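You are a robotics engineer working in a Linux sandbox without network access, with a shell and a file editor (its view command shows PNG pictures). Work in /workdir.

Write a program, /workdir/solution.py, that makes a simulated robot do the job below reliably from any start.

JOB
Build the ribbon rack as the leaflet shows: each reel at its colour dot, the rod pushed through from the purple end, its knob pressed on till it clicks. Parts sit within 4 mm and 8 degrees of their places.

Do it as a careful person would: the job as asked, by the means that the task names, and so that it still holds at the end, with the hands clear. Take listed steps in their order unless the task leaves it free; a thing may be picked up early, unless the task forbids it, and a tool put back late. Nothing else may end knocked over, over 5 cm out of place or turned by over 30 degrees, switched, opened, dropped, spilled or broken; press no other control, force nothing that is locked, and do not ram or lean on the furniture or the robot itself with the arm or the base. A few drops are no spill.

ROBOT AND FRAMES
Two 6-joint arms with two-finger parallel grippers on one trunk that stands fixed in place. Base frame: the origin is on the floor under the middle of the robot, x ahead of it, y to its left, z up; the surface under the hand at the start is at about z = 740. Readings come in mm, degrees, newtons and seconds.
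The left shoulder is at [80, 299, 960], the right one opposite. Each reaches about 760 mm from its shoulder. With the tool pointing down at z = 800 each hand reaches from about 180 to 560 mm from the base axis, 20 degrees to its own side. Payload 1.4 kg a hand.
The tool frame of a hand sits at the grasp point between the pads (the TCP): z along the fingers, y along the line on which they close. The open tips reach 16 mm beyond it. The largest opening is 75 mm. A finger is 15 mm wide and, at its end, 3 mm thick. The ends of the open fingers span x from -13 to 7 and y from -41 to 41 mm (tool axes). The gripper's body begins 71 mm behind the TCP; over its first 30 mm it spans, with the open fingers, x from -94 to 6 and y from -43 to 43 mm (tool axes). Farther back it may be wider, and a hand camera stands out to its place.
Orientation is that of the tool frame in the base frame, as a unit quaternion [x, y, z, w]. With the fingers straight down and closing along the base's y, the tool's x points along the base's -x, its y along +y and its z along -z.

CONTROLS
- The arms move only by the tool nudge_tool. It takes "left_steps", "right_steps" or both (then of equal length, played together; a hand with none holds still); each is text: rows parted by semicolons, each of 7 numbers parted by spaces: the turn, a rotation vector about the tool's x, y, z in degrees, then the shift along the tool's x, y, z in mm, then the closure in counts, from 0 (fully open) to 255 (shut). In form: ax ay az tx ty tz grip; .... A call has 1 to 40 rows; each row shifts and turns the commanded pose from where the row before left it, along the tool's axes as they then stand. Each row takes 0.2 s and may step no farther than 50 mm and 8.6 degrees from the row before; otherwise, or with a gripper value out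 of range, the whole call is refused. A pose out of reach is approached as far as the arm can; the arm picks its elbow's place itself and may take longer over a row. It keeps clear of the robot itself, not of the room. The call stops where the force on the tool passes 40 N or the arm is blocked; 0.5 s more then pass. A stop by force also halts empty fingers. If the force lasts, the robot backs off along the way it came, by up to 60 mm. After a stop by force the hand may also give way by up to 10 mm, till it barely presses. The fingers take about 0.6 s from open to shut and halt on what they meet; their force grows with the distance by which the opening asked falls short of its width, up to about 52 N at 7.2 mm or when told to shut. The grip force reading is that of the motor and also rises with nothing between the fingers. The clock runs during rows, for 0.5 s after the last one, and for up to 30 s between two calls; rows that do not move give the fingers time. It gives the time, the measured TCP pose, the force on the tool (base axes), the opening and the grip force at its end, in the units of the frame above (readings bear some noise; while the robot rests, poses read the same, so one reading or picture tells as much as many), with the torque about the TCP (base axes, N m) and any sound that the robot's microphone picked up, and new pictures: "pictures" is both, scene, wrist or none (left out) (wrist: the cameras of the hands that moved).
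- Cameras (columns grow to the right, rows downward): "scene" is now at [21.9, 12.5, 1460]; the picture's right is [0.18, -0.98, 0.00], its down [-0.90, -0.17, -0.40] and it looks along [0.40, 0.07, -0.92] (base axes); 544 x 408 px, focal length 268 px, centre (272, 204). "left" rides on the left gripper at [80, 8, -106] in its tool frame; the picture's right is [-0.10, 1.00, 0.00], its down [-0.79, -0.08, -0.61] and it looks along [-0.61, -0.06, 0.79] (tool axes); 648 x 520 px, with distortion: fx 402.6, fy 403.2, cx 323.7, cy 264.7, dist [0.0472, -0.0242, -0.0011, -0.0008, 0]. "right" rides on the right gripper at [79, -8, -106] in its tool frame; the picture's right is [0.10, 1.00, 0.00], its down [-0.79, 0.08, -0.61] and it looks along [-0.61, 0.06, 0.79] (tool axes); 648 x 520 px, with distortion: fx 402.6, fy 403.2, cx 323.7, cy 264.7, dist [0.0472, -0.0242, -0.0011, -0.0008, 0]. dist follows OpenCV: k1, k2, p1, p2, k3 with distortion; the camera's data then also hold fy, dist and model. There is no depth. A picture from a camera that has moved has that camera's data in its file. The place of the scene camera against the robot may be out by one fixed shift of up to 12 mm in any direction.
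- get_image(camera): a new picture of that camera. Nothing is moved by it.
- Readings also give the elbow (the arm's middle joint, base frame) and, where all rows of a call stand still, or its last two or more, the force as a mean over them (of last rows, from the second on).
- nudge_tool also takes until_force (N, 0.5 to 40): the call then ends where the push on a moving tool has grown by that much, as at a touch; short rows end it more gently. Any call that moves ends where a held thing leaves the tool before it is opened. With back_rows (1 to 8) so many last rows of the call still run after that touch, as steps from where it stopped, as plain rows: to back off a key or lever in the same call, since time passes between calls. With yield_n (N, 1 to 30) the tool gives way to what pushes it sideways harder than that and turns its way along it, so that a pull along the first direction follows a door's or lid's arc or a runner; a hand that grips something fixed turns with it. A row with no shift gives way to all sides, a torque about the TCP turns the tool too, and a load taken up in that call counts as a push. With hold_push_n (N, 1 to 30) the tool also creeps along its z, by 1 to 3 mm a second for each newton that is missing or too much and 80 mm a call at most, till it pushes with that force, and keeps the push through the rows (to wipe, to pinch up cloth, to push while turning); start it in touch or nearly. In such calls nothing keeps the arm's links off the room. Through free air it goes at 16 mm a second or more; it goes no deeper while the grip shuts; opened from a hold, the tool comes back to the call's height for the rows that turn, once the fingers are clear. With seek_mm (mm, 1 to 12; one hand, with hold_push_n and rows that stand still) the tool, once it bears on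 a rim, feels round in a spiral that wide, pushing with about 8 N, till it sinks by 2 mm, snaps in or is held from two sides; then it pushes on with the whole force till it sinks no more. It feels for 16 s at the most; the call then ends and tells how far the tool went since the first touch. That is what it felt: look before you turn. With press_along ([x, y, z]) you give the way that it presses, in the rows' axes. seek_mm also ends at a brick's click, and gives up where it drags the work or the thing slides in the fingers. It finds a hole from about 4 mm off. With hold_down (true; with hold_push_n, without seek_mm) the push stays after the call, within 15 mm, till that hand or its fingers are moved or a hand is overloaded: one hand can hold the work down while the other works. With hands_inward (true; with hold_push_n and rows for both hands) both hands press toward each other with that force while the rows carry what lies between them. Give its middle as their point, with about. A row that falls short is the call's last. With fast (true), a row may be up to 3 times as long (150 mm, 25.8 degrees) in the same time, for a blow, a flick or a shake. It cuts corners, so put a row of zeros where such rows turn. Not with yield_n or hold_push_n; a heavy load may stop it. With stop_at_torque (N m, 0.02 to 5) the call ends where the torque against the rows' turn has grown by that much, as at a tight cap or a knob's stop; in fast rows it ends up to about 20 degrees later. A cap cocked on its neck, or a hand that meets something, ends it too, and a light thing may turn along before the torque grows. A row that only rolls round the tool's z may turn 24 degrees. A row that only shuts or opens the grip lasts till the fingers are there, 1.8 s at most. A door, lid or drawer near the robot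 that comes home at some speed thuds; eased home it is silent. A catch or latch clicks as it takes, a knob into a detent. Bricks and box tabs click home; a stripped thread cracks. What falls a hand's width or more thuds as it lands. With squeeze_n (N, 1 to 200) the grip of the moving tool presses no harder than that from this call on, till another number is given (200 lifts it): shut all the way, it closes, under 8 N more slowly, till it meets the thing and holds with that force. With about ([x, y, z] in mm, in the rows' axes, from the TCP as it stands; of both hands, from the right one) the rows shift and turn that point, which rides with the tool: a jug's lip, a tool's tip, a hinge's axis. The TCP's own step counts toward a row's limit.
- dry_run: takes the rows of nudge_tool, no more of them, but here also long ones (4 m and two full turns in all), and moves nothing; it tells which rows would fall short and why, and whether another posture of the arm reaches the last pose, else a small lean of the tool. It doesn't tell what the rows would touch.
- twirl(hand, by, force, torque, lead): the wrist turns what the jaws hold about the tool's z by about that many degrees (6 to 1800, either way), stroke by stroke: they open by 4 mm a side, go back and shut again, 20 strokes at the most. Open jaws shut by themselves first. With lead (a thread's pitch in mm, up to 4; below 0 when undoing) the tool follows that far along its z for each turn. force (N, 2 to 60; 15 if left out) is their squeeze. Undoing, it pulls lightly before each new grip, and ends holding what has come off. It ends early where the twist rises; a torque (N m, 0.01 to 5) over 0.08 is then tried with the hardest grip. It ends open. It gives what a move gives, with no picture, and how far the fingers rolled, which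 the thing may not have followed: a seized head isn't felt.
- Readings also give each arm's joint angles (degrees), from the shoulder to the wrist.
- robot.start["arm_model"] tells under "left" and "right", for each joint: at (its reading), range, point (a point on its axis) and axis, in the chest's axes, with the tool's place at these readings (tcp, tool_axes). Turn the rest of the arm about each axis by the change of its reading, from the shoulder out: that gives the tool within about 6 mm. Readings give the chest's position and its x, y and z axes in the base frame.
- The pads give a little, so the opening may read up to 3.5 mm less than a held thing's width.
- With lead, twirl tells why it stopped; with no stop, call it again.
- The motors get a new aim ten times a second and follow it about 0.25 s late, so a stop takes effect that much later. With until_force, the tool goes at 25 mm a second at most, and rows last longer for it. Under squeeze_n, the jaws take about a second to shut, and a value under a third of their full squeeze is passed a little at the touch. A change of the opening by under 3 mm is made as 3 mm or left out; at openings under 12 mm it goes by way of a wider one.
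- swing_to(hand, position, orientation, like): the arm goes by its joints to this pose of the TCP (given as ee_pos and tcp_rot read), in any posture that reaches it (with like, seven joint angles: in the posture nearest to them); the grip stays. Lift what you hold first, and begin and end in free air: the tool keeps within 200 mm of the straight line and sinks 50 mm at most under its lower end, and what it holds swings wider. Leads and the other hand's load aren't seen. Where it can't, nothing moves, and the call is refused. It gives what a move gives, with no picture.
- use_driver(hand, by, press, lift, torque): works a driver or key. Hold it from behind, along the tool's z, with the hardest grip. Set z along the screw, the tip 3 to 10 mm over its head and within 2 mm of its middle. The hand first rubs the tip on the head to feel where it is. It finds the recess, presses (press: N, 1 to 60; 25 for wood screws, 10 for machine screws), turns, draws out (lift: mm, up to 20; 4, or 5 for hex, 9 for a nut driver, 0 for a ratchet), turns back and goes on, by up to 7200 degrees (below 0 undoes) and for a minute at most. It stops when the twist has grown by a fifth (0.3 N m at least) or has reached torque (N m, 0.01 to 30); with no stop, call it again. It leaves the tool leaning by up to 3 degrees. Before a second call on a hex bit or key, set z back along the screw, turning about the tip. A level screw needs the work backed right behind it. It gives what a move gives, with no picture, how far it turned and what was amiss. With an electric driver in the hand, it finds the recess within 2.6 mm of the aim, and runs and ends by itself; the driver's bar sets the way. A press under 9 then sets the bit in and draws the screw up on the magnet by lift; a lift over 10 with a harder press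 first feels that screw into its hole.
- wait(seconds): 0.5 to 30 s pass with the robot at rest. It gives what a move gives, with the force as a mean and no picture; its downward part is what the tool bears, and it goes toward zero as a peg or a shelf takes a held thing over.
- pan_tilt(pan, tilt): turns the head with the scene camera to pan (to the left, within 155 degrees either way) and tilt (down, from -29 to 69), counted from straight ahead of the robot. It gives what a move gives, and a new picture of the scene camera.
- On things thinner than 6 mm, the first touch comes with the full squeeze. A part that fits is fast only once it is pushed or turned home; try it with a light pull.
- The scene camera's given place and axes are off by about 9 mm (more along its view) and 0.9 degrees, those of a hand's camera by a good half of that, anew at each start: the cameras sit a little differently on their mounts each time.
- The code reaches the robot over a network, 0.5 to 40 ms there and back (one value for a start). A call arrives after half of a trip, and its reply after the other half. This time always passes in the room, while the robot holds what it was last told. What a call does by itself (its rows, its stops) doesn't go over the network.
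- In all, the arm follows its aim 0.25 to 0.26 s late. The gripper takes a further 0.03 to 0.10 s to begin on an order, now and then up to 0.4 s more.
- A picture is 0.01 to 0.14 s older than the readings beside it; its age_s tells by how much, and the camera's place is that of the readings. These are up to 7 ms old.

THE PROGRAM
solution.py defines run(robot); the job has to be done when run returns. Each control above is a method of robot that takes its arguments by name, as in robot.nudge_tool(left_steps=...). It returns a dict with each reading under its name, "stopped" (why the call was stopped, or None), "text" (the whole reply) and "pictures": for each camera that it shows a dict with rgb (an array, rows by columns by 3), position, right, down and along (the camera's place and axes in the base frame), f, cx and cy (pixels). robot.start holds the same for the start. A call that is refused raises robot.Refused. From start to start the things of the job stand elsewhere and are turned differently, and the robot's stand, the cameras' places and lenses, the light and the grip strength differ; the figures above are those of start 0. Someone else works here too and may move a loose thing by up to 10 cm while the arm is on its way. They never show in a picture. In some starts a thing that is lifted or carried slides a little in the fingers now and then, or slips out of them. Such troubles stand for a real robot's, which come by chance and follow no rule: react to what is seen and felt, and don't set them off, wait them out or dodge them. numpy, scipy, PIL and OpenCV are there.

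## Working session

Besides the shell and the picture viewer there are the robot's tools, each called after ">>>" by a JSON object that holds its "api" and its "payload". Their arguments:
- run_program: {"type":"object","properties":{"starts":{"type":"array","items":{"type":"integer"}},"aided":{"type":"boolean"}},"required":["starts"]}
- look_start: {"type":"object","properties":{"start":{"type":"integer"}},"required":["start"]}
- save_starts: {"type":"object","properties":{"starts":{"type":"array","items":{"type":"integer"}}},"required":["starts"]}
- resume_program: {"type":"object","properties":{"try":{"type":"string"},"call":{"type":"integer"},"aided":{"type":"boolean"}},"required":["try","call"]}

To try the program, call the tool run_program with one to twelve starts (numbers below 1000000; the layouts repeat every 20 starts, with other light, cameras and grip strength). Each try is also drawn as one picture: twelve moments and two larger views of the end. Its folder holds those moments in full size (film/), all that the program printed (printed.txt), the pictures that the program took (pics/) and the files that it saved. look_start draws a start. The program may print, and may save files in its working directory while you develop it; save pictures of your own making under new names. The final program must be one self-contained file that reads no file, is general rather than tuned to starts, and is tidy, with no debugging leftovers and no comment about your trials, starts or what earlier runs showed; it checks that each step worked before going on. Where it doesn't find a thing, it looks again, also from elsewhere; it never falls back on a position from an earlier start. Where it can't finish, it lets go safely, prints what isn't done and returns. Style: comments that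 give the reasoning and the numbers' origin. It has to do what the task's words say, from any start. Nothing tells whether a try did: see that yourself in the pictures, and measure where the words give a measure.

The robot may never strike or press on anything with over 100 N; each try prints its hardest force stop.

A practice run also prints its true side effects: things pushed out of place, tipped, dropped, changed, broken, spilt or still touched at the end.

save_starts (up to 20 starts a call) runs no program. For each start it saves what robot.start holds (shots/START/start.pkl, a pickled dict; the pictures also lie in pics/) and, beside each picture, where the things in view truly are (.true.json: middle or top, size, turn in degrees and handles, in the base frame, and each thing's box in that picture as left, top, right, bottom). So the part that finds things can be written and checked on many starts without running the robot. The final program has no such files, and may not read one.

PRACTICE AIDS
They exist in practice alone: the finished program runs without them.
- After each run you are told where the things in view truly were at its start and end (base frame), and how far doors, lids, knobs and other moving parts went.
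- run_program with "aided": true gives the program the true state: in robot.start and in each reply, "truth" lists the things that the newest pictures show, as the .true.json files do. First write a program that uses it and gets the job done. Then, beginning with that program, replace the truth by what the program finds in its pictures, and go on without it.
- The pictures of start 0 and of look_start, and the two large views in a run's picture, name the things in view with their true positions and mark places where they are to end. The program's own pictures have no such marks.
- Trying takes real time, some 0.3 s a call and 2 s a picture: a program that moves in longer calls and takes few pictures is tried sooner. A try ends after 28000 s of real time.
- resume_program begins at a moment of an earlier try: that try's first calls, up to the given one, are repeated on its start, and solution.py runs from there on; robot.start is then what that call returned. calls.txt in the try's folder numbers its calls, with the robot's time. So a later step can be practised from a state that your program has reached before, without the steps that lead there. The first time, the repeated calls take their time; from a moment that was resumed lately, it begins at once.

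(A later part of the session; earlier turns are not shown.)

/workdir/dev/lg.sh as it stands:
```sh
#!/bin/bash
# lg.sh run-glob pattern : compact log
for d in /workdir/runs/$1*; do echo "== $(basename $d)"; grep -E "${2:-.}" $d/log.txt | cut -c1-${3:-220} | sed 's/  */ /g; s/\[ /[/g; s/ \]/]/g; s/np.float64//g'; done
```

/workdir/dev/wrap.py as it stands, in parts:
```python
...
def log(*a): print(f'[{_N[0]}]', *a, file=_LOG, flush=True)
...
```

```bash
cd /workdir; ls runs | tail -12; dev/lg.sh 022 "TROUBLE|SLID|>>|stuck|wide|PLATE|REEL|ROD|KNOB" 160 | head -230
```

```text
021_start31
021_start37
021_start40
021_start42
022_start29
022_start31
022_start40
022_start42
022_start43
022_start44
022_start45
022_start52
== 022_start29
[42] PLATE 0 5 right 0
[73] PLATE 0 0 left 0
[131] PLATE 5 5 right 0
[170] PLATE 1 4 right 0
[184] grip divider [-1.48 -0.13 2.73 -0.06 -1.54 0.02] 78 0.76 SLID 70
[205] PLATE 1 1 left 0
[244] >> nudge_tool None right hand out of reach, approached as far as the arm can: row 6 (row 6: the arm would meet the robot's body; short by 3.0 mm and 4.0
[245] >> nudge_tool None right hand out of reach, approached as far as the arm can: row 1 (row 1: the arm would meet the robot's body; short by 2.0 mm and 5.0
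[246] >> nudge_tool None right hand out of reach, approached as far as the arm can: row 1 (row 1: the arm would meet the robot's body; short by 7.0 mm and 5.0
[246] PLATE 2 4 right 0
[248] >> nudge_tool None right hand out of reach, approached as far as the arm can: row 1 (row 1: the arm would meet the robot's body; short by 5.0 mm and 6.0
[248] TROUBLE the right arm does not reach there
[261] PLATE 2 2 right 5
[299] PLATE 3 3 right 0
[345] >> nudge_tool None right hand out of reach, approached as far as the arm can: row 6 (row 6: the arm would meet the robot's body; short by 3.0 mm and 5.0
[346] >> nudge_tool None right hand out of reach, approached as far as the arm can: row 1 (row 1: the arm would meet the robot's body; short by 2.0 mm and 5.0
[347] >> nudge_tool None right hand out of reach, approached as far as the arm can: row 1 (row 1: the arm would meet the robot's body; short by 6.0 mm and 5.0
[347] PLATE 4 4 right 0
[349] >> nudge_tool None right hand out of reach, approached as far as the arm can: row 1 (row 1: the arm would meet the robot's body; short by 6.0 mm and 6.0
[349] TROUBLE the right arm does not reach there
[363] >> nudge_tool None right hand out of reach, approached as far as the arm can: row 6 (row 6: the arm would meet the robot's body; short by 3.0 mm and 5.0
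[364] >> nudge_tool None right hand out of reach, approached as far as the arm can: row 1 (row 1: the arm would meet the robot's body; short by 2.0 mm and 6.0
[365] >> nudge_tool None right hand out of reach, approached as far as the arm can: row 1 (row 1: the arm would meet the robot's body; short by 6.0 mm and 5.0
[365] PLATE 4 4 right 0
[367] >> nudge_tool None right hand out of reach, approached as far as the arm can: row 1 (row 1: the arm would meet the robot's body; short by 5.0 mm and 6.0
[367] TROUBLE the right arm does not reach there
[381] >> nudge_tool None right hand out of reach, approached as far as the arm can: row 6 (row 6: the arm would meet the robot's body; short by 3.0 mm and 5.0
[382] >> nudge_tool None right hand out of reach, approached as far as the arm can: row 1 (row 1: the arm would meet the robot's body; short by 12.0 mm and 6.
[383] >> nudge_tool None right hand out of reach, approached as far as the arm can: row 1 (row 1: the arm would meet the robot's body; short by 5.0 mm and 5.0
[383] PLATE 4 4 right 0
[385] >> nudge_tool None right hand out of reach, approached as far as the arm can: row 1 (row 1: the arm would meet the robot's body; short by 9.0 mm and 5.0
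[385] TROUBLE the right arm does not reach there
[399] >> nudge_tool None right hand out of reach, approached as far as the arm can: row 6 (row 6: the arm would meet the robot's body; short by 4.0 mm and 5.0
[400] >> nudge_tool None right hand out of reach, approached as far as the arm can: row 1 (row 1: the arm would meet the robot's body; short by 2.0 mm and 6.0
[401] >> nudge_tool None right hand out of reach, approached as far as the arm can: row 1 (row 1: the arm would meet the robot's body; short by 6.0 mm and 5.0
[401] PLATE 4 4 right 0
[403] >> nudge_tool None right hand out of reach, approached as far as the arm can: row 1 (row 1: the arm would meet the robot's body; short by 5.0 mm and 6.0
[403] TROUBLE the right arm does not reach there
[417] >> nudge_tool None right hand out of reach, approached as far as the arm can: row 6 (row 6: the arm would meet the robot's body; short by 3.0 mm and 5.0
[418] >> nudge_tool None right hand out of reach, approached as far as the arm can: row 1 (row 1: the arm would meet the robot's body; short by 2.0 mm and 6.0
[419] >> nudge_tool None right hand out of reach, approached as far as the arm can: row 1 (row 1: the arm would meet the robot's body; short by 5.0 mm and 5.0
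[419] PLATE 4 4 right 0
[421] >> nudge_tool None right hand out of reach, approached as far as the arm can: row 1 (row 1: the arm would meet the robot's body; short by 9.0 mm and 5.0
[421] TROUBLE the right arm does not reach there
== 022_start31
[42] PLATE 0 5 right 20
[74] PLATE 0 0 left 30
[131] PLATE 5 5 right 20
[175] PLATE 1 4 right 25
[209] PLATE 1 1 left 20
[248] PLATE 2 4 right 25
[283] PLATE 2 2 left 20
[364] PLATE 3 4 right 25
[410] PLATE 4 4 right 25
[442] REEL purple
[480] REEL blue
[495] grip blue reel [0.73 -0. -1.64 0.01 0. -0.01] 47 0.84 SLID 40
[514] REEL green
[546] REEL yellow
[580] REEL red
[594] grip red reel [1.08 -0.08 -0.51 0. -0. 0.01] 54 0.93 SLID 47
[616] ROD
[701] KNOB
[752] >> nudge_tool stopped in row 4 (left hand): the arm was blocked (arm near the other arm); the commanded pose is now the measured one stops so far: 1|sto
[752] TROUBLE stopped in row 4 (left hand): the arm was blocked (arm near the other arm); the commanded pose is now the measured one
[753] >> wait None stops so far: 1
[754] >> nudge_tool None stops so far: 1
[755] >> nudge_tool None stops so far: 1
[756] >> nudge_tool None stops so far: 1
[757] >> nudge_tool None stops so far: 1
[758] >> nudge_tool None stops so far: 1
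[759] >> nudge_tool None stops so far: 1
[760] >> nudge_tool None stops so far: 1
[761] >> nudge_tool None stops so far: 1
[762] >> nudge_tool None stops so far: 1
[763] KNOB
[764] >> nudge_tool None stops so far: 1
[765] >> nudge_tool None stops so far: 1
[766] >> nudge_tool None stops so far: 1
[767] >> nudge_tool None stops so far: 1
[768] >> nudge_tool None stops so far: 1
[770] >> nudge_tool None stops so far: 1
[771] >> nudge_tool None stops so far: 1
[772] >> nudge_tool None stops so far: 1
[773] >> nudge_tool None stops so far: 1
[774] >> nudge_tool None stops so far: 1
[775] >> nudge_tool None stops so far: 1
[776] >> nudge_tool None stops so far: 1
[777] >> nudge_tool None stops so far: 1
[778] >> nudge_tool None stops so far: 1
[779] grip knob [-0.04 0.12 -7.34 -0.47 -0. -0.] 16 0.39 SLID 12
[779] TROUBLE the knob is not to be made out in the fingers
[780] >> wait None stops so far: 1
[781] >> nudge_tool None stops so far: 1
[782] >> nudge_tool None stops so far: 1
[783] KNOB
[784] >> nudge_tool None stops so far: 1
[785] >> nudge_tool None stops so far: 1
[786] grip knob [-0.04 0.11 -7.43 -0.17 -0. -0.] 18 0.44 SLID 12
[788] >> nudge_tool None stops so far: 1
[789] >> nudge_tool None stops so far: 1
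[790] >> nudge_tool None stops so far: 1
[791] >> nudge_tool None stops so far: 1
[792] >> nudge_tool None stops so far: 1
[793] >> nudge_tool None stops so far: 1
[794] >> nudge_tool None stops so far: 1
[795] >> nudge_tool None stops so far: 1
[797] >> nudge_tool None stops so far: 1
[798] >> nudge_tool None stops so far: 1
[799] >> nudge_tool None stops so far: 1
[800] >> nudge_tool None stops so far: 1
[801] >> nudge_tool None stops so far: 1
[802] >> nudge_tool None stops so far: 1
[803] >> nudge_tool None stops so far: 1
[804] >> nudge_tool None stops so far: 1
[805] >> nudge_tool None stops so far: 1
[806] >> nudge_tool None stops so far: 1
[807] >> nudge_tool None stops so far: 1
[808] >> nudge_tool None stops so far: 1
[809] >> nudge_tool None stops so far: 1
[810] >> nudge_tool None stops so far: 1
[811] >> nudge_tool None stops so far: 1
[812] >> nudge_tool None stops so far: 1
[813] >> nudge_tool None stops so far: 1
[814] >> nudge_tool None stops so far: 1
[815] >> nudge_tool None stops so far: 1
[816] >> nudge_tool None stops so far: 1
[817] >> nudge_tool None stops so far: 1
[818] >> nudge_tool stopped in row 2 (left hand): the arm was blocked (arm near the other arm); the commanded pose is now the measured one stops so far: 2|sto
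[818] TROUBLE stopped in row 2 (left hand): the arm was blocked (arm near the other arm); the commanded pose is now the measured one
[819] >> wait None stops so far: 2
[820] >> nudge_tool None stops so far: 2
[821] >> nudge_tool None stops so far: 2
[822] >> nudge_tool None stops so far: 2
[823] >> nudge_tool None stops so far: 2
[824] >> nudge_tool None stops so far: 2
[825] >> nudge_tool None stops so far: 2
[826] >> nudge_tool None stops so far: 2
[827] >> nudge_tool None stops so far: 2
[828] >> nudge_tool None stops so far: 2
[829] KNOB
[830] >> nudge_tool None stops so far: 2
[831] >> nudge_tool None stops so far: 2
[832] >> nudge_tool None stops so far: 2
[833] >> nudge_tool None stops so far: 2
[834] >> nudge_tool None stops so far: 2
[836] >> nudge_tool None stops so far: 2
[837] >> nudge_tool None stops so far: 2
[838] >> nudge_tool None stops so far: 2
[839] >> nudge_tool None stops so far: 2
[840] >> nudge_tool None stops so far: 2
[841] >> nudge_tool None stops so far: 2
[842] >> nudge_tool None stops so far: 2
[843] >> nudge_tool None stops so far: 2
[844] >> nudge_tool None stops so far: 2
[845] grip knob [0. -0.07 6.12 0.36 -0. 0.] 12 0.44 SLID 6
[847] >> nudge_tool None stops so far: 2
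[848] >> nudge_tool None stops so far: 2
[849] >> nudge_tool None stops so far: 2
[850] >> nudge_tool None stops so far: 2
[851] >> nudge_tool None stops so far: 2
[852] >> nudge_tool None stops so far: 2
[853] >> nudge_tool None stops so far: 2
[854] >> nudge_tool None stops so far: 2
[856] >> nudge_tool None stops so far: 2
[857] >> nudge_tool None stops so far: 2
[858] >> nudge_tool None stops so far: 2
[859] >> nudge_tool None stops so far: 2
[860] >> nudge_tool None stops so far: 2
[861] >> nudge_tool None stops so far: 2
[862] >> nudge_tool None stops so far: 2
[863] >> nudge_tool None stops so far: 2
[864] >> nudge_tool None stops so far: 2
[865] >> nudge_tool None stops so far: 2
[866] >> nudge_tool None stops so far: 2
[867] >> nudge_tool None stops so far: 2
[868] >> nudge_tool None stops so far: 2
[869] >> nudge_tool None stops so far: 2
[870] >> nudge_tool None stops so far: 2
[871] >> nudge_tool None stops so far: 2
[872] >> nudge_tool None stops so far: 2
[873] >> nudge_tool None stops so far: 2
[874] >> nudge_tool None stops so far: 2
[875] >> nudge_tool None stops so far: 2
[876] >> nudge_tool stopped in row 1 (left hand): the arm was blocked (hand on something outside); the commanded pose is now the measured one stops so far: 3|
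[876] TROUBLE stopped in row 1 (left hand): the arm was blocked (hand on something outside); the commanded pose is now the measured one
[877] >> wait None stops so far: 3
[878] >> nudge_tool None stops so far: 3
[879] >> nudge_tool None stops so far: 3
[880] >> nudge_tool None stops so far: 3
[881] >> nudge_tool None stops so far: 3
[882] >> nudge_tool None stops so far: 3
[883] >> nudge_tool None stops so far: 3
[884] >> nudge_tool None stops so far: 3
[885] >> nudge_tool None stops so far: 3
[886] >> nudge_tool None stops so far: 3
[887] >> nudge_tool None stops so far: 3
[888] >> nudge_tool None stops so far: 3
[889] >> nudge_tool None stops so far: 3
[890] KNOB
[891] >> nudge_tool None stops so far: 3
[893] >> nudge_tool None stops so far: 3
[895] >> nudge_tool None stops so far: 3
[897] >> nudge_tool None stops so far: 3
[898] >> nudge_tool None stops so far: 3
[899] >> nudge_tool None stops so far: 3
[901] >> nudge_tool None stops so far: 3
[902] >> nudge_tool None stops so far: 3
[903] >> nudge_tool None stops so far: 3
[904] >> nudge_tool None stops so far: 3
[905] >> nudge_tool None stops so far: 3
[906] >> nudge_tool None stops so far: 3
[907] >> nudge_tool None stops so far: 3
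[908] >> nudge_tool None stops so far: 3
[909] >> nudge_tool None stops so far: 3
[910] >> nudge_tool None stops so far: 3
[911] >> nudge_tool None stops so far: 3
[912] >> nudge_tool None stops so far: 3
[913] >> nudge_tool None stops so far: 3
[914] >> nudge_tool None stops so far: 3
[915] >> nudge_tool None stops so far: 3
[916] >> nudge_tool None stops so far: 3
[917] >> nudge_tool None stops so far: 3
[918] >> nudge_tool None stops so far: 3
[919] >> nudge_tool None stops so far: 3
[920] >> nudge_tool None stops so far: 3
[921] >> nudge_tool None stops so far: 3
[922] >> nudge_tool None stops so far: 3
[924] >> nudge_tool None stops so far: 3
```

```bash
cd /workdir; cat dev/wrap.py; cat dev/res.sh; cat dev/dbg.py | head -80
```

```text
# ======================================================== dev logging (not part of the program)
import pickle as _pk, time as _tm, traceback as _tb
np.set_printoptions(suppress=True, linewidth=220, precision=2)
_LOG = open('log.txt', 'w'); _VIEWS = []; _N = [0]
def log(*a): print(f'[{_N[0]}]', *a, file=_LOG, flush=True)
class _Robot:
    def __init__(s, r): s._r = r; s.start = r.start; s.Refused = r.Refused; s.truth = r.start.get('truth')
    def __getattr__(s, k):
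        f = getattr(s._r, k)
        def g(**kw):
            _snap(); _N[0] += 1
            r = f(**kw)
            if r.get('truth') and k == 'get_image': s.truth = r['truth']; _watch(s.truth)
            extra = [l for l in r.get('text', '').split('\n') if l and not l.startswith(('time', 'left_', 'right_', 'chest', 'head pan', 'left joints allow', 'right joints allow', 'taken'))]
            if k != 'get_image' and (extra or r.get('stopped')): log('  >>', k, r.get('stopped'), '|'.join(extra)[:400])
            return r
        return g
def _pack(keep=0):
    for i, v in enumerate(_VIEWS[:len(_VIEWS) - keep]):
        if not isinstance(v, dict): _VIEWS[i] = dict(n=v.n, pic=v.pic, rgb=cv2.imencode('.png', v.rgb.astype(np.uint8))[1], pose=v.pose, free=cv2.imencode('.png', v.free)[1], marks=v.marks)
_V0 = View.__init__
def _vinit(s, pic):
    _V0(s, pic); s.n = _N[0]; s.pic = {k: v for k, v in pic.items() if k != 'rgb'}; s.marks = []; _VIEWS.append(s); _pack(3)
View.__init__ = _vinit
_F0 = Fit.__init__
def _finit(s, sights, T, *a, **k):
    _F0(s, sights, T, *a, **k)
    for v, shape in sights:
        P, e, n, w = find_edges(v, s.pose, shape, 2)
        if len(P):
            uv = v.project(s.pose, P); v.marks.append((uv.astype(np.float32), (abs(np.sum((uv - e) * n, 1)) < 1) & (w > .15), s.pose, v.pose.copy()))
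Fit.__init__ = _finit
_JL = []
_P0 = Cell.play
def _play(s, aims, pressing=False, **o):
    pre = {a: (a.motors(), a.aim.copy()) for a in aims}; r = False
    try: _P0(s, aims, pressing, **o); r = True
    finally:
      for a in aims: _JL.append(dict(n=_N[0], side=a.side, q0=pre[a][0], a0=pre[a][1], aims=np.array(aims[a]), q=a.motors(), ok=r, o=o, pressing=pressing, W=np.r_[a.read('wrist_force'), a.read('ft_torque')], J=a.chain(a.q())[1], T=a.pose(), t=s.reading['time']))
Cell.play = _play
_run = run
def run(robot):
    try: _run(_Robot(robot))
    except Exception: log(_tb.format_exc()); print(_tb.format_exc()[-600:])
    finally:
        _pack(); _pk.dump(_VIEWS, open('views.pkl', 'wb'))
        _pk.dump(_JL, open('joints.pkl', 'wb')); _snap(); _pk.dump(_STATES, open('states.pkl', 'wb'))
# ---- checkpoints: the job's state as it stands after each call (taken just before the next one)
import io as _io, base64 as _b64
_KINDS = {k.name: k for k in [END_PLATE, DIVIDER, ROD, KNOB, *REELS.values()]}
_STATES = {}; _JOB = []
_C0 = Cell.__init__
def _cinit(s, robot): _C0(s, robot); _JOB[:] = [s]
Cell.__init__ = _cinit
def _snap():
    if not _JOB: return
    j = _JOB[0]
    def part(p): return None if p is None else (p.kind.name, {k: v for k, v in p.__dict__.items() if k != 'kind'})
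    arms = [dict({k: v for k, v in a.__dict__.items() if k not in ('cell', 'robot', 'part')}, part=part(a.part)) for a in j.arms]
    rest = {k: v for k, v in j.__dict__.items() if k not in ('robot', 'reading', 'arms', 'left', 'right', 'built', 'loose') and not callable(v)}
    try: _STATES[_N[0]] = _pk.dumps(dict(arms=arms, rest=rest, built=[part(p) for p in j.built], loose=[part(p) for p in j.loose], reading={k: v for k, v in j.reading.items() if k not in ('pictures', 'truth')}))
    except Exception as e: pass
def restore(robot, blob, n):
    st = _pk.loads(_b64.b64decode(blob)); _N[0] = n
    def part(p):
        if p is None: return None
        q = Part.__new__(Part); q.__dict__.update(p[1]); q.kind = _KINDS[p[0]]; return q
    robot.start = dict(st['reading'], **{k: v for k, v in robot.start.items() if k not in ('arm_model',)})
    j = Job(robot); j.__dict__.update(st['rest']); j.built = [part(p) for p in st['built']]; j.loose = [part(p) for p in st['loose']]
    for a, d in zip(j.arms, st['arms']): a.__dict__.update(d); a.part = part(d['part'])
    return j
# ---- truth watcher (aided runs)
_G0 = Cell.get_ready
def _ready(s):
    _watch(s.robot.start.get('truth', [])); _G0(s); log('ready', six(s.base))
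    if 'rack base' in _SEEN: tb = _SEEN['rack base'][0]; _W[:] = [shift(tb[0], tb[1], 765.5) @ inv(s.base)]; log('true base', tb)
Cell.get_ready = _ready
_SEEN = {}; _W = [np.eye(4)]
def _watch(truth):
    j = _JOB[0] if _JOB else None
    for t in truth:
        if 'centre' not in t: continue
        c = np.array(t['centre'], float); old = _SEEN.setdefault(t['name'], [])
        held = None
        if j is not None:
            for a in j.arms:
                if a.part is not None:
                    mid = apply(_W[0] @ a.pose() @ a.grip, [0, 0, 0 if a.part.kind.round else 13])
                    if a.part.kind.name.split()[-1] in t['name'] and norm(mid - c) < 25: held = mid
        if held is not None: log('    T held', t['name'], c - held, t.get('yaw'), t.get('tilt')); continue
        if not any(norm(c - o) < 2.5 for o in old):
            if _N[0] > 45: log('    T new', t['name'], c, t.get('yaw'), t.get('tilt'))
            old.append(c)
#!/bin/bash
# res.sh RUN CALL 'python statements using job' : dev build that resumes from a checkpoint
cd /workdir; python - "$@" > /tmp/res.py <<'P'
import sys,pickle,base64
run,n,code=sys.argv[1],int(sys.argv[2]),sys.argv[3]
S=pickle.load(open(f'runs/{run}/states.pkl','rb'))
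print(f"def run(robot):\n    job=restore(robot,{base64.b64encode(S[n])!r},{n}); L,R=job.arms\n"+''.join('    '+l+'\n' for l in code.split('\n')))
P
dev/mk.sh /tmp/res.py
import pickle,sys
sys.path.insert(0,'/workdir/dev')
from lib import *
from bundle import mont
np.set_printoptions(suppress=True,precision=2,linewidth=200)
def load(run):
    out={}
    for v in pickle.load(open(f'/workdir/runs/{run}/views.pkl','rb')):
        w=View(dict(v['pic'],rgb=cv2.imdecode(v['rgb'],1))); w.pose=v['pose']; w.free=cv2.imdecode(v['free'],0); w.marks=v['marks']; w.n=v['n']; w.hand='dist' in v['pic']; out[v['n']]=w
    return out
def draw(v,items,sc=3,half=(60,90),centre=None,gamma=.8,label=None):
    """items: (T,shape) or (T,points); crop around the first item"""
    im=cv2.resize((255*(v.rgb/255.)**gamma).astype(np.uint8),None,fx=sc,fy=sc,interpolation=cv2.INTER_CUBIC if sc>1 else cv2.INTER_AREA)
    for T,sh in items:
        if callable(sh):
            P,e,n,w=find_edges(v,T,sh,2); uv=v.project(T,P); good=(abs(np.sum((uv-e)*n,1))<1)&(w>.15)
        else: uv=v.project(T,sh); good=np.ones(len(uv),bool)
        if centre is None and len(uv): centre=(uv.min(0)+uv.max(0))/2
        for p,g in zip(uv,good): cv2.circle(im,tuple(np.round(((p+.5)*sc-.5)*16).astype(int)),18,(0,255,0) if g else (255,0,255),-1,cv2.LINE_AA,4)
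    if half: im=cv2.getRectSubPix(im,(int(2*half[0]*sc),int(2*half[1]*sc)),tuple(float(round(c*sc)) for c in centre))
    im=np.ascontiguousarray(im[::-1,::-1,::-1]); cv2.putText(im,str(label or v.n),(3,18),0,.6,(0,255,255),2); return im
def show(ims,cols): mont(ims,cols,'/workdir/pics/a.png')
import lib as _lib, re, glob
LOG=[]
_lib.log=lambda *a: LOG.append(a)
KN={k.name:k for k in [END_PLATE,DIVIDER,ROD,KNOB,*REELS.values()]}
_S={}
def state(run,n):
    if run not in _S: _S[run]=pickle.load(open(f'/workdir/runs/{run}/states.pkl','rb'))
    st=pickle.loads(_S[run][n])
    def part(p):
        if p is None: return None
        q=Part.__new__(Part); q.__dict__.update(p[1]); q.kind=KN[p[0]]; return q
    class R: start=st['reading']
    j=Job(R); j.__dict__.update(st['rest']); j.built=[part(p) for p in st['built']]; j.loose=[part(p) for p in st['loose']]
    for a,d in zip(j.arms,st['arms']): a.__dict__.update(d); a.part=part(d['part'])
    return j
def calls(run,pat): return [(int(re.match(r'\[(\d+)',l)[1]),l) for l in open(f'/workdir/runs/{run}/log.txt') if re.search(pat,l) and l[0]=='[']
```

```bash
cd /workdir; sed -i "s/'right joints allow', 'taken'))\]/'right joints allow', 'taken', 'stops so far'))]/" dev/wrap.py
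cat > dev/lg.sh <<'E'
#!/bin/bash
# lg.sh run-glob pattern cols [from to]: compact log
for d in /workdir/runs/$1*; do echo "== $(basename $d)"; grep -E "${2:-.}" $d/log.txt | grep -v "None stops so far: [0-9]*$" | awk -v a=${4:-0} -v b=${5:-99999} '{n=substr($1,2)+0; if(n>=a&&n<=b)print}' | cut -c1-${3:-220} | sed 's/  */ /g; s/\[ /[/g; s/ \]/]/g; s/np.float64//g'; done
E
for s in 40 42 43 44 45 52; do dev/lg.sh 022_start$s "TROUBLE|SLID|>>|stuck|wide|ROD|KNOB" 170 | awk '!/row 1 \(row 1/' | head -22; done
```

```text
== 022_start40
[41] >> nudge_tool None right hand out of reach, approached as far as the arm can: row 9 (row 9: the arm would meet the robot's body; short by 2.0 mm and 4.0 degrees)
[45] TROUBLE the right arm does not reach there
[59] >> nudge_tool None right hand out of reach, approached as far as the arm can: row 6 (row 6: the arm would meet the robot's body; short by 3.0 mm and 5.0 degrees)
[63] TROUBLE the right arm does not reach there
[77] >> nudge_tool None right hand out of reach, approached as far as the arm can: row 6 (row 6: the arm would meet the robot's body; short by 4.0 mm and 5.0 degrees)
[81] TROUBLE the right arm does not reach there
[95] >> nudge_tool None right hand out of reach, approached as far as the arm can: row 9 (row 9: the arm would meet the robot's body; short by 3.0 mm and 4.0 degrees)
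[99] TROUBLE the right arm does not reach there
[113] >> nudge_tool None right hand out of reach, approached as far as the arm can: row 6 (row 6: the arm would meet the robot's body; short by 2.0 mm and 5.0 degrees)
[117] TROUBLE the right arm does not reach there
== 022_start42
[287] TROUBLE the divider is not where it was
[482] grip divider [-4.38 -0.02 0.75 -0.01 -1.01 -0.04] 109 0.97 SLID 98
[517] grip purple reel [0.65 -0.08 -0.47 -0.01 0. 0.04] 49 0.83 SLID 44
[554] grip blue reel [1.86 -0.03 -1.29 -0.02 0. 0.01] 40 0.68 SLID 35
[641] grip yellow reel [1.37 -0.05 -2.8 0. -0. 0.02] 52 0.88 SLID 43
[690] ROD
[751] TROUBLE the rod is nowhere to be seen
[759] ROD
[787] grip rod [0.1 0.12 -1.22 -1.07 -0. -0.69] 99 0.99 SLID 54
[846] KNOB
[912] TROUBLE the right arm does not reach there
[920] TROUBLE row 1 steps farther than a row can; nothing moved
[925] TROUBLE row 1 steps farther than a row can; nothing moved
[930] TROUBLE row 1 steps farther than a row can; nothing moved
[935] TROUBLE row 1 steps farther than a row can; nothing moved
== 022_start43
[391] grip purple reel [2.54 -0.12 -1.25 0.02 0. 0.03] 41 0.72 SLID 20
[506] grip yellow reel [1.52 -0.14 0.82 0.01 0. 0.06] 38 0.73 SLID 14
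[536] >> nudge_tool stopped in row 5 (left hand): the held thing left the tool; the commanded pose is now the measured one stopped in row 5 (left hand): the held thing 
[536] TROUBLE stopped in row 5 (left hand): the held thing left the tool; the commanded pose is now the measured one
[559] grip red reel [2.09 -0.14 -0.2 0.03 0. 0.02] 40 0.77 SLID 34
[575] ROD
[635] KNOB
[655] grip knob [-0.03 0.02 0.85 -0.29 -0. 0.] 10 0.48 SLID 9
[670] >> nudge_tool None heard: snap
== 022_start44
[526] ROD
[589] KNOB
[653] >> nudge_tool None heard: snap
== 022_start45
[537] grip red reel [1.27 -0.11 -0.34 -0. -0. 0.01] 65 0.94 SLID 54
[560] ROD
[611] KNOB
[627] grip knob [-0.05 -0.01 1.03 2.33 -0. 0.] 14 0.61 SLID 12
[654] >> nudge_tool None heard: snap
== 022_start52
[630] ROD
[701] KNOB
[719] grip knob [0.05 -0.03 0.19 0.29 -0. -0.] 14 0.56 SLID 12
[750] >> nudge_tool stopped in row 2 (left hand): the arm was blocked (arm near the other arm); the commanded pose is now the measured one stops so far: 1|stopped in ro
[750] TROUBLE stopped in row 2 (left hand): the arm was blocked (arm near the other arm); the commanded pose is now the measured one
[761] KNOB
[800] >> nudge_tool None heard: snap|stops so far: 1
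```

```bash
cd /workdir; dev/lg.sh 022_start42 "." 200 846 925 | grep -v "base \[" | head -70; dev/lg.sh 022_start43 "." 200 528 560 | head -40
```

```text
== 022_start42
[846] T held rack rod [1.55 -3.61 1.21] 0.0 90
[846] KNOB
[848] T held rack rod [1.42 -0.87 0.68] 0.0 90
[850] T held rack rod [1.36 0.01 0.72] 0.0 90
[858] T new rack rod [513. 87. 793.] 0.0 90
[860] guess knob 0.72 [49, 34] [663.7 241.45 756.86 -0.01 -0. -5.62]
[860] guess knob 0.47 [21, 22] [662.62 240.79 758.47 53.17 -90.55 -91.29]
[860] guess knob 0.66 [39, 38] [661.55 240.35 757.31 -0.13 0. -2.37]
[860] guess knob 0.45 [19, 22] [662.08 240.65 759.21 74.32 -61.37 -62.53]
[860] guess knob 0.56 [48, 28] [662.49 240.75 760.04 0. 0.04 177.48]
[860] guess knob 0.4 [27, 24] [664.23 241.3 759.43 -80.19 -47.62 45.65]
[860] guess knob 0.49 [39, 25] [661.11 240.92 757.89 -0. -0.03 178.35]
[860] guess knob 0.32 [16, 26] [662.17 240.74 758.77 -63.97 -76.73 76.32]
[860] found knob [131.39 153.07 -6.32 -0.21 -0.29 -4.43]
[860] pitch 25 up 14.0
[864] refine knob [-2.15 1.24 -1.92 -0. 0. -0.23] 24 0.52
[868] took knob 20.3 [-0.23 0.06 0.59 -0.05 0.33 0.09]
[876] T held end knob [1.15 -3.23 -1.82] -1.0 88
[880] took rod 20.5 [-0.66 -0.42 0.19 0.02 0.13 0.09]
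[881] T held rack rod [0.59 0.35 3.06] -1.0 90
[881] T held end knob [0.49 -3.03 -2.41] -1.0 88
[881] grip knob [0.02 0.08 -0.99 0.04 0. 0.] 12 0.5 12
[882] T held rack rod [0.59 0.35 3.06] -1.0 90
[882] T held end knob [0.48 -3.11 -1.42] -1.0 88
[891] T held rack rod [1.44 0.45 3.01] -1.0 90
[891] T held end knob [-0.09 -3.7 -1.01] -3.0 87
[899] aimed [0.16 15.89 0.09 0.87 0.58 -0.59] [0.31 -0.61 -1.09 0.43 0.28 -0.62]
[900] touched [0.09 11.21 -0.27 1.23 0.86 -0.22] [-1.3 1.7 0.1] [-1.7 -0.3 1.4]
[901] touched [0.01 9.63 -1.08 2.18 1.07 0.29] [0. 1.8 0.9] [-1.7 -0.9 2.2]
[902] press 2.0 [0.7 2. 0.6] [-0.22 -0.62 0.09] [-2.2 -2.5 0.3] [-0.18 0.99 0.33]
[903] press 4.0 [-0.5 3.7 0.3] [-0.24 -0.69 0.19] [-1.5 -4.1 0.1] [-1.31 3.02 0.7]
[904] press 6.0 [-0.3 5. -0.6] [-0.8 -2.15 0.21] [-0.5 -5.5 1.3] [-2.17 4.66 0.8]
[905] press 8.0 [1.5 8.7 0.7] [-0.94 -2.8 0.35] [-2. -8.6 0.5] [-2.21 5.25 0.98]
[906] press 10.0 [0.8 12.2 0.8] [-1.07 -3.76 0.28] [-1.5 -11.4 0.3] [-2.82 5.97 1.56]
[907] press 12.0 [-2. 13.2 0.2] [-0.89 -4.6 0.56] [-0.6 -13. 0.8] [-3.05 6.62 1.99]
[908] press 14.0 [-0.5 15.5 -0.6] [0.73 -5.79 0.96] [-2.4 -16. 0.2] [-2.13 7.73 2.6]
[909] press 16.0 [-1. 16.6 -0.3] [0.83 -6.52 1.] [-2.2 -17.5 1.] [-1.85 8.67 2.69]
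[910] press 18.0 [0.3 18.1 0.4] [-0.19 -18.04 1.83] [-2.2 -18.3 0.8] [-1.31 14.29 2.85]
[911] press 20.0 [1. 23.4 3.2] [-0.99 -19.06 1.92] [-3.6 -22.8 0.9] [-1.18 16.22 1.99]
[912] >> nudge_tool None right hand out of reach, approached as far as the arm can: row 1 (row 1: the arm would meet the other arm; short by 5.0 mm and 1.0 degrees)
[912] TROUBLE the right arm does not reach there
[920] TROUBLE row 1 steps farther than a row can; nothing moved
[925] TROUBLE row 1 steps farther than a row can; nothing moved
== 022_start43
[528] guess red reel 0.93 [89, 75] [368.99 273.51 774.59 -0.01 0.26 -177.91]
[528] guess red reel 0.15 [21, 6] [371.73 262.92 757.87 86.93 -29.14 -33.59]
[528] guess red reel 0.93 [88, 76] [369.44 274.04 775.23 0. -0.01 -178.02]
[528] found red reel [-69.64 232.79 8.51 0.11 -0.02 -179.91]
[531] refine red reel [-0.28 -0.07 -0.85 0. 0. -0.45] 77 0.99
[534] took red reel 21.4 [0.51 0.67 1.01 -0.19 -0.18 0.31]
[536] >> nudge_tool stopped in row 5 (left hand): the held thing left the tool; the commanded pose is now the measured one stopped in row 5 (left hand): the held thing left the tool; the commanded p
[536] TROUBLE stopped in row 5 (left hand): the held thing left the tool; the commanded pose is now the measured one
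[543] base [-1.04 1.59 -1.8 -0.25 -0.25 -0.06] 150 0.96
[543] REEL red
[545] saw red reel [-70.56 233.05 11.63 -0.28 0.13 -178.9]
[545] saw knob [135.49 160.31 -6.1 0.07 0.18 -4.9]
[545] saw yellow reel [12.31 11.7 11.07 0.27 -0.09 169.1]
[549] guess red reel 0.95 [94, 74] [369.17 274.45 774.05 0. 0.21 -178.02]
[549] guess red reel 0.22 [27, 12] [371.08 265.04 758.2 64.27 -76.56 -76.61]
[549] guess red reel 0.97 [94, 76] [369.64 274.61 775.04 -0. 0.08 -178.1]
[549] found red reel [-68.6 231.95 11.63 -0.28 0.23 -179.97]
[552] refine red reel [-0.81 0.17 -1.2 0.01 0. -0.22] 78 0.99
[555] took red reel 21.8 [1.06 -0.33 0.43 -0.04 -0.22 -0.05]
[559] T held ribbon reel [-0.58 0.65 2.11] -3.0 89
[559] grip red reel [2.09 -0.14 -0.2 0.03 0. 0.02] 40 0.77 SLID 34
```

```bash
cd /workdir; for s in 44 52; do dev/lg.sh 022_start$s "aimed \[.*\] \[|touched|press|snap|eased|TROUBLE" 130 640 900; done; dev/lg.sh 022_start31 "aimed \[.*\] \[|touched|press|snap|eased|TROUBLE" 130 720 1000 | head -60
```

```text
== 022_start44
[644] aimed [0.33 21.94 -0.46 0.17 -0.03 -0.55] [0.91 3.92 -0.18 -0.77 1.02 -0.39]
[645] touched [-0.42 12.54 0.94 -0. 0.15 -0.48] [-1.3 -0.4 0.7] [-0.4 -2. 0.6]
[646] touched [2.03 7.47 1.21 1.46 -0.54 -0.3] [0. 0.7 -0.4] [-0.9 -2.3 0.2]
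[647] press 2.0 [-0.5 0.3 0.1] [-0.21 -1.33 0.39] [-1.2 -2.4 0.3] [0.59 -0.11 0.28]
[648] press 4.0 [0. 3.3 -0.1] [-0.3 -6.11 1.79] [-0.9 -4.3 -0.3] [0.43 1.33 1.05]
[649] press 6.0 [-1.6 5.3 0.] [-0.85 -7.31 1.61] [-0.8 -7.3 -0.4] [-0.46 3.85 1.44]
[650] press 8.0 [-1.1 8.2 -0.9] [-0.72 -8.2 1.52] [1. -9.9 -0.2] [-0.73 5.09 2.03]
[651] press 10.0 [-0.9 11.4 -0.2] [-0.59 -8.59 1.09] [-0.8 -12.1 0.8] [-0.35 6.33 1.89]
[652] press 12.0 [0. 11.4 -0.1] [-0.38 -9.07 1.09] [-2.1 -14.8 -0.5] [-0.39 6.92 1.9]
[653] >> nudge_tool None heard: snap
[653] press 14.0 [-1.7 13.5 0.7] [-0.42 -10.07 0.77] [-1.9 -16.6 1.4] [-0.14 8.03 2.13]
[654] eased [2.1 1.61 1.3 1.7 -0.47 -0.15] [1.07 7.07 0.13 -1.35 1.62 -0.8]
== 022_start52
[737] aimed [0.18 17.7 0.87 2.25 1. -0.21] [0.74 0.87 1.2 0.02 0.19 -0.23]
[738] touched [1.13 10.54 1.8 2.79 0.72 -0.64] [-0.9 0.2 0.] [0.2 0.5 -0.1]
[739] touched [0.46 6.94 1.85 3.66 0.34 -2.] [-1.4 0.7 -0.3] [0.7 0.2 -1.1]
[740] press 2.0 [-0.6 0.6 0.] [-0.71 -3.8 0.8] [-0.4 -1.6 -0.4] [-0.53 1.5 0.58]
[741] press 4.0 [-0.9 3.4 -0.6] [-0.61 -6.76 1.16] [-0.9 -4.8 0.3] [-1.8 4.44 0.83]
[742] press 6.0 [-0.6 6.5 -0.4] [-0.1 -8.65 1.29] [-2.1 -7.2 -0.1] [-2.71 6.16 1.54]
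[743] press 8.0 [0.4 7.7 -0.2] [0.29 -9.77 1.18] [-1.8 -9.8 -0.5] [-2.72 7.45 1.84]
[744] press 10.0 [-0.1 10.5 -0.4] [1.11 -10.39 1.01] [-3.1 -12.3 -0.4] [-2.27 8.49 2.31]
[745] press 12.0 [0.7 13.3 -1.4] [1.47 -11.55 1.47] [-1.4 -14. -0.3] [-2.04 9.63 1.98]
[746] press 14.0 [-0.7 14.6 -0.5] [1.97 -12.14 0.89] [-4.1 -17.5 1.5] [-1.76 10.65 1.73]
[747] press 16.0 [-1.4 16.7 -0.7] [2.33 -13.19 1.17] [-2.5 -19.5 0.7] [-1.49 11.42 1.93]
[748] press 18.0 [0. 19.1 0.] [2.74 -13.53 1.24] [-1. -20.2 1.2] [-1.57 12.24 2.04]
[749] press 20.0 [-1.4 19. -0.5] [3.05 -14.01 1.13] [-1.3 -22.4 1.7] [-1.18 13.23 1.98]
[750] TROUBLE stopped in row 2 (left hand): the arm was blocked (arm near the other arm); the commanded pose is now the measured o
[790] aimed [0.77 16.1 0.28 1.51 1.4 0.03] [0.82 -0.25 -0.77 -0.29 -0.2 0.4]
[791] touched [2.62 10.11 1.13 1.39 0.48 -1.37] [0.6 0.2 0.2] [0.1 0.2 0.]
[792] touched [0.42 6.95 -0.16 2.79 0.98 -1.33] [-1.5 1.5 0.6] [0.7 -0.7 0.8]
[793] press 2.0 [0.2 1.4 0.3] [0.01 -4.83 1.93] [-0.5 -0.8 0.5] [-0.02 2.92 0.62]
[794] press 4.0 [-0.8 3.3 0.9] [0.48 -7.7 2.08] [-2.2 -4.2 -1.1] [-1.6 5.64 1.11]
[795] press 6.0 [0.7 6.2 -0.3] [1.32 -9.25 1.75] [-3.7 -8.2 -0.3] [-1.89 7.86 2.62]
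[796] press 8.0 [-0.3 9. 0.] [1.4 -9.92 1.41] [-2.7 -10.4 0.2] [-2.07 8.77 2.99]
[797] press 10.0 [0.6 10.3 -1.1] [1.57 -10.64 1.74] [-1.1 -12.2 1.] [-1.85 9.83 3.36]
[798] press 12.0 [0.1 12.9 0.] [1.51 -11.91 1.92] [-2.8 -16. 1.6] [-2.08 10.87 2.94]
[799] press 14.0 [-1.1 14.6 0.2] [1.44 -12.97 1.6] [-0.4 -15.4 2.1] [-2.23 11.63 3.02]
[800] >> nudge_tool None heard: snap|stops so far: 1
[800] press 16.0 [-0.2 16. 1.6] [1.5 -14.37 1.73] [-1.6 -17.6 2.1] [-2.23 12.35 3.11]
[801] eased [1.08 -1.23 0.58 3.25 1.25 -0.47] [0.04 5.71 -0.43 -0.93 0.49 0.31]
== 022_start31
[739] aimed [-0.3 19.91 0.91 2.75 -0.16 -0.5] [1.12 1.53 2.25 0.18 0.03 0.06]
[740] touched [0.13 13.61 0.26 3.62 -0.25 0.21] [0.5 1.2 0.9] [-0.3 0.1 0.]
[741] touched [-0.72 12.09 -0.56 4.68 -0.01 0.78] [-0.6 2. 0.1] [-0.2 -0.8 0.3]
[742] press 2.0 [-0.6 2.4 0.] [-0.33 -1.17 0.23] [-0.3 -2.2 -0.1] [0.13 0.44 0.26]
[743] press 4.0 [-2.3 4.1 0.] [0.1 -0.86 1.4] [-0.5 -3.3 0.] [-0.41 2.67 0.45]
[744] press 6.0 [-0.9 6.2 0.3] [-0.33 -2.88 1.69] [-0.6 -7.2 -0.3] [-1.54 4.31 1.08]
[745] press 8.0 [0.4 8.4 0.7] [-0.1 -3.97 1.75] [-1. -9.9 0.] [-1.37 5.29 1.33]
[746] press 10.0 [0. 10.5 0.3] [0.62 -5.05 1.57] [-0.7 -10.7 -0.3] [-1.27 6.11 1.84]
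[747] press 12.0 [1.3 13.1 0.7] [0.87 -6.01 1.81] [-0.9 -13.3 0.1] [-1.58 6.68 1.94]
[748] press 14.0 [-1.9 15.4 1.3] [0.89 -6.94 1.6] [-0.3 -14.7 -0.3] [-1.66 7.58 2.12]
[749] press 16.0 [-1. 18.2 1.5] [0.6 -8.01 1.6] [-2. -17.4 0.7] [-1.39 8.65 1.71]
[750] press 18.0 [-2.5 20. 1.8] [0.61 -9.27 1.93] [-3. -19.8 0.2] [-1.38 9.66 1.06]
[751] press 20.0 [-0.5 20.8 1.1] [0.38 -10.72 1.96] [-1.5 -22.1 1.4] [-0.57 10.23 0.82]
[752] TROUBLE stopped in row 4 (left hand): the arm was blocked (arm near the other arm); the commanded pose is now the measured o
[779] TROUBLE the knob is not to be made out in the fingers
[804] aimed [-0.03 17.65 -0.45 0.18 0.99 -0.83] [1.96 -0.04 1.09 0.15 0.13 -0.14]
[805] touched [-0.28 13.96 -0.56 0.61 1.11 -0.43] [0.9 2.3 0.1] [0.8 -0.2 0.4]
[806] touched [-0.57 12.74 -1.72 1.84 1.26 0.23] [-0.6 3.2 0.] [1.1 -1.2 0.3]
[807] press 2.0 [1.6 2. 0.8] [-0.17 -0.72 0.18] [0.7 -2.9 0.] [-0.35 1.3 0.29]
[808] press 4.0 [0.5 3.4 -0.5] [-0.21 -0.99 0.34] [-0.1 -4.3 1.2] [-1.09 3.09 0.1]
[809] press 6.0 [-0.2 6.3 -0.3] [-0.26 -2.61 0.66] [-1.8 -7.1 -0.1] [-1.98 5.35 0.57]
[810] press 8.0 [0.2 9.6 0.5] [-0.01 -3.86 0.79] [-2.4 -8.5 1.2] [-2.38 5.96 0.78]
[811] press 10.0 [-0.9 11.4 -1.4] [1.24 -5.25 2.44] [-2.4 -11.6 0.4] [-1.21 6.5 2.57]
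[812] press 12.0 [-0.2 12.8 -0.6] [2.26 -6.13 3.05] [-1. -12.9 0.3] [-1.37 7.44 2.82]
[813] press 14.0 [0.6 15.1 1.5] [2.49 -7.49 3.47] [-2.3 -15.4 0.7] [-1.66 8.22 2.72]
[814] press 16.0 [-0.7 16.7 2.1] [2.46 -8.76 3.75] [-2.7 -16.7 1.7] [-1.96 9.06 2.65]
[815] press 18.0 [0.2 19.9 -0.4] [3.84 -14.6 5.79] [-3.7 -20.1 0.5] [-1.68 11.01 1.33]
[816] press 20.0 [0.2 20.7 2.3] [4.13 -16.15 5.77] [-2.4 -23.2 2.] [-1.58 11.88 1.25]
[817] press 22.0 [-1.1 23.7 2.3] [4. -17.15 5.19] [-3.7 -25.4 3.8] [-1.55 12.91 1.04]
[818] TROUBLE stopped in row 2 (left hand): the arm was blocked (arm near the other arm); the commanded pose is now the measured o
[863] aimed [0.48 14.42 -0.17 1.5 1.57 0.76] [0.72 -1.34 1.38 0.02 0.19 0.33]
[864] touched [0.86 12.99 -0.51 1.97 0.64 -0.95] [0.1 2.4 2.] [0.5 -1.4 1.4]
[865] touched [0.15 11.66 -0.97 3.3 1.26 0.52] [0.1 3.9 3.1] [0.6 -1.7 1.]
[866] press 2.0 [-1. 3.6 0.9] [-0.21 -0.21 0.] [-1.7 -3.2 -0.2] [-0.33 0.97 0.28]
[867] press 4.0 [1.8 4.8 0.7] [0.23 -0.82 0.45] [-0.9 -4.9 0.8] [-0.88 2.55 0.8]
[868] press 6.0 [1. 6. 1.2] [-0. -2.58 0.69] [1.1 -6.3 0.4] [-1.72 4.37 1.8]
[869] press 8.0 [-0.5 9.9 0.6] [-0.27 -3.76 0.9] [-2.4 -9.9 0.1] [-2.14 4.98 1.41]
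[870] press 10.0 [0.3 11.4 0.5] [0.27 -4.58 1.15] [-1.3 -10.7 0.6] [-2.43 6.04 1.89]
[871] press 12.0 [-0.4 14.1 0.8] [0.25 -5.65 1.11] [-2.8 -12.8 1.4] [-2.64 6.65 1.8]
[872] press 14.0 [-0.3 15. 1.3] [1.1 -6.64 1.52] [-3.7 -14.8 1.1] [-2.31 7.35 2.06]
[873] press 16.0 [0.6 14.7 -0.1] [1.76 -20.16 3.71] [-2.1 -14. -1.] [0.8 15.97 3.41]
[874] press 18.0 [-0.3 18.9 0.2] [3.43 -21.88 3.83] [-3.7 -20. 0.9] [1. 18.63 2.64]
[875] press 20.0 [-0.8 21.3 0.2] [3.29 -22.96 3.83] [-3.2 -23.6 1.1] [1.15 19.64 2.54]
[876] TROUBLE stopped in row 1 (left hand): the arm was blocked (hand on something outside); the commanded pose is now the measure
[948] aimed [0.36 15.19 -0.77 0.1 0.97 0.36] [0.91 -1.21 1.87 0.16 -0.36 0.34]
[949] touched [-0.02 9.72 -0.41 -0.18 0.23 -1.34] [-0.8 0.5 -0.4] [-1.6 -1. 0.1]
[950] touched [1.46 2.11 0.17 0.16 0.19 -0.37] [0.8 0. -0.7] [-2.2 -0.4 1.1]
[951] press 2.0 [1.2 1. -0.9] [0.07 -4.97 2.68] [-1.5 -0.5 0.1] [0.33 1.89 0.76]
[952] press 4.0 [0.3 3.7 -1.] [-0.13 -7.88 3.31] [0.3 -1.9 -0.3] [-1.12 6.38 1.87]
[953] press 6.0 [0.7 6.1 -1.1] [0.51 -9.74 2.91] [-2. -6.5 -1.1] [-2.16 8.64 3.45]
[954] press 8.0 [-0.5 8.7 -0.9] [1.15 -10.35 3.65] [0.5 -8.1 -0.3] [-1.03 10.61 3.88]
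[955] press 10.0 [-0.7 10.3 -1.] [1.4 -11.12 3.66] [-2. -11.7 -0.1] [-1.25 11.7 3.8]
[956] press 12.0 [-0.1 12. -0.2] [1.49 -11.84 3.53] [-2.1 -13.1 1.2] [-1.08 12.48 3.87]
[957] >> nudge_tool None heard: snap|stops so far: 3
[957] press 14.0 [-1.2 14.7 -0.9] [1.81 -13.47 4.23] [-2.4 -16. 0.5] [-1.22 13.77 3.54]
[958] eased [3.51 -5.4 4.14 0.85 -0.31 0.46] [1.75 7.18 4.88 -0.15 0.04 -0.14]
```

```bash
cd /workdir; ls runs/022_start42 runs/022_start42/film; cat dev/v.py
```

```text
runs/022_start42:
calls.txt
film
film.png
joints.pkl
log.txt
pics
printed.txt
solution.py
states.pkl
views.pkl

runs/022_start42/film:
00_0s.png
01_41s.png
02_94s.png
03_136s.png
04_222s.png
05_316s.png
06_485s.png
07_668s.png
08_822s.png
09_961s.png
10_1187s.png
11_1342s.png
#!/usr/bin/env python3
"""v.py run cols scale n[:x0,y0,x1,y1] ...   montage of logged views with fitted outlines -> pics/a.png"""
import sys,pickle,cv2,numpy as np
sys.path.insert(0,'/workdir/dev')
from bundle import mont
V=pickle.load(open(f'/workdir/runs/{sys.argv[1]}/views.pkl','rb'))
if len(sys.argv)<3: print([v['n'] for v in V]); sys.exit()
cols,sc=int(sys.argv[2]),float(sys.argv[3]); ims=[]
for a in sys.argv[4:]:
    n,*c=a.split(':'); raw=n.endswith('r'); n=n.rstrip('r'); v=min(V[::-1],key=lambda v:abs(v['n']-int(n))) if n[0]!='i' else V[int(n[1:])]
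    im=cv2.imdecode(v['rgb'],1)[...,::-1]; fr=cv2.imdecode(v['free'],0)
    im=cv2.resize((255*(im/255.)**.8).astype(np.uint8),None,fx=sc,fy=sc,interpolation=cv2.INTER_CUBIC if sc>1 else cv2.INTER_AREA)
    if not raw:
        cv2.drawContours(im,[(c_*sc).astype(np.int32) for c_ in cv2.findContours(1-fr,cv2.RETR_LIST,cv2.CHAIN_APPROX_SIMPLE)[0]],-1,(255,200,0),1)
        for uv,good,*_ in v['marks'][-8:]:
            for p,g in zip(uv,good): cv2.circle(im,tuple(np.round(((p+.5)*sc-.5)*16).astype(int)),16,(0,255,0) if g else (255,0,255),-1,cv2.LINE_AA,4)
    if 'dist' in v['pic']: im=im[::-1,::-1]
    if c: x0,y0,x1,y1=[int(int(x)*sc) for x in c[0].split(',')]; im=im[y0:y1,x0:x1]
    im=np.ascontiguousarray(im); cv2.putText(im,str(v['n']),(3,18),0,.6,(0,255,255),2); ims.append(im)
mont(ims,cols,'/workdir/pics/a.png')
```

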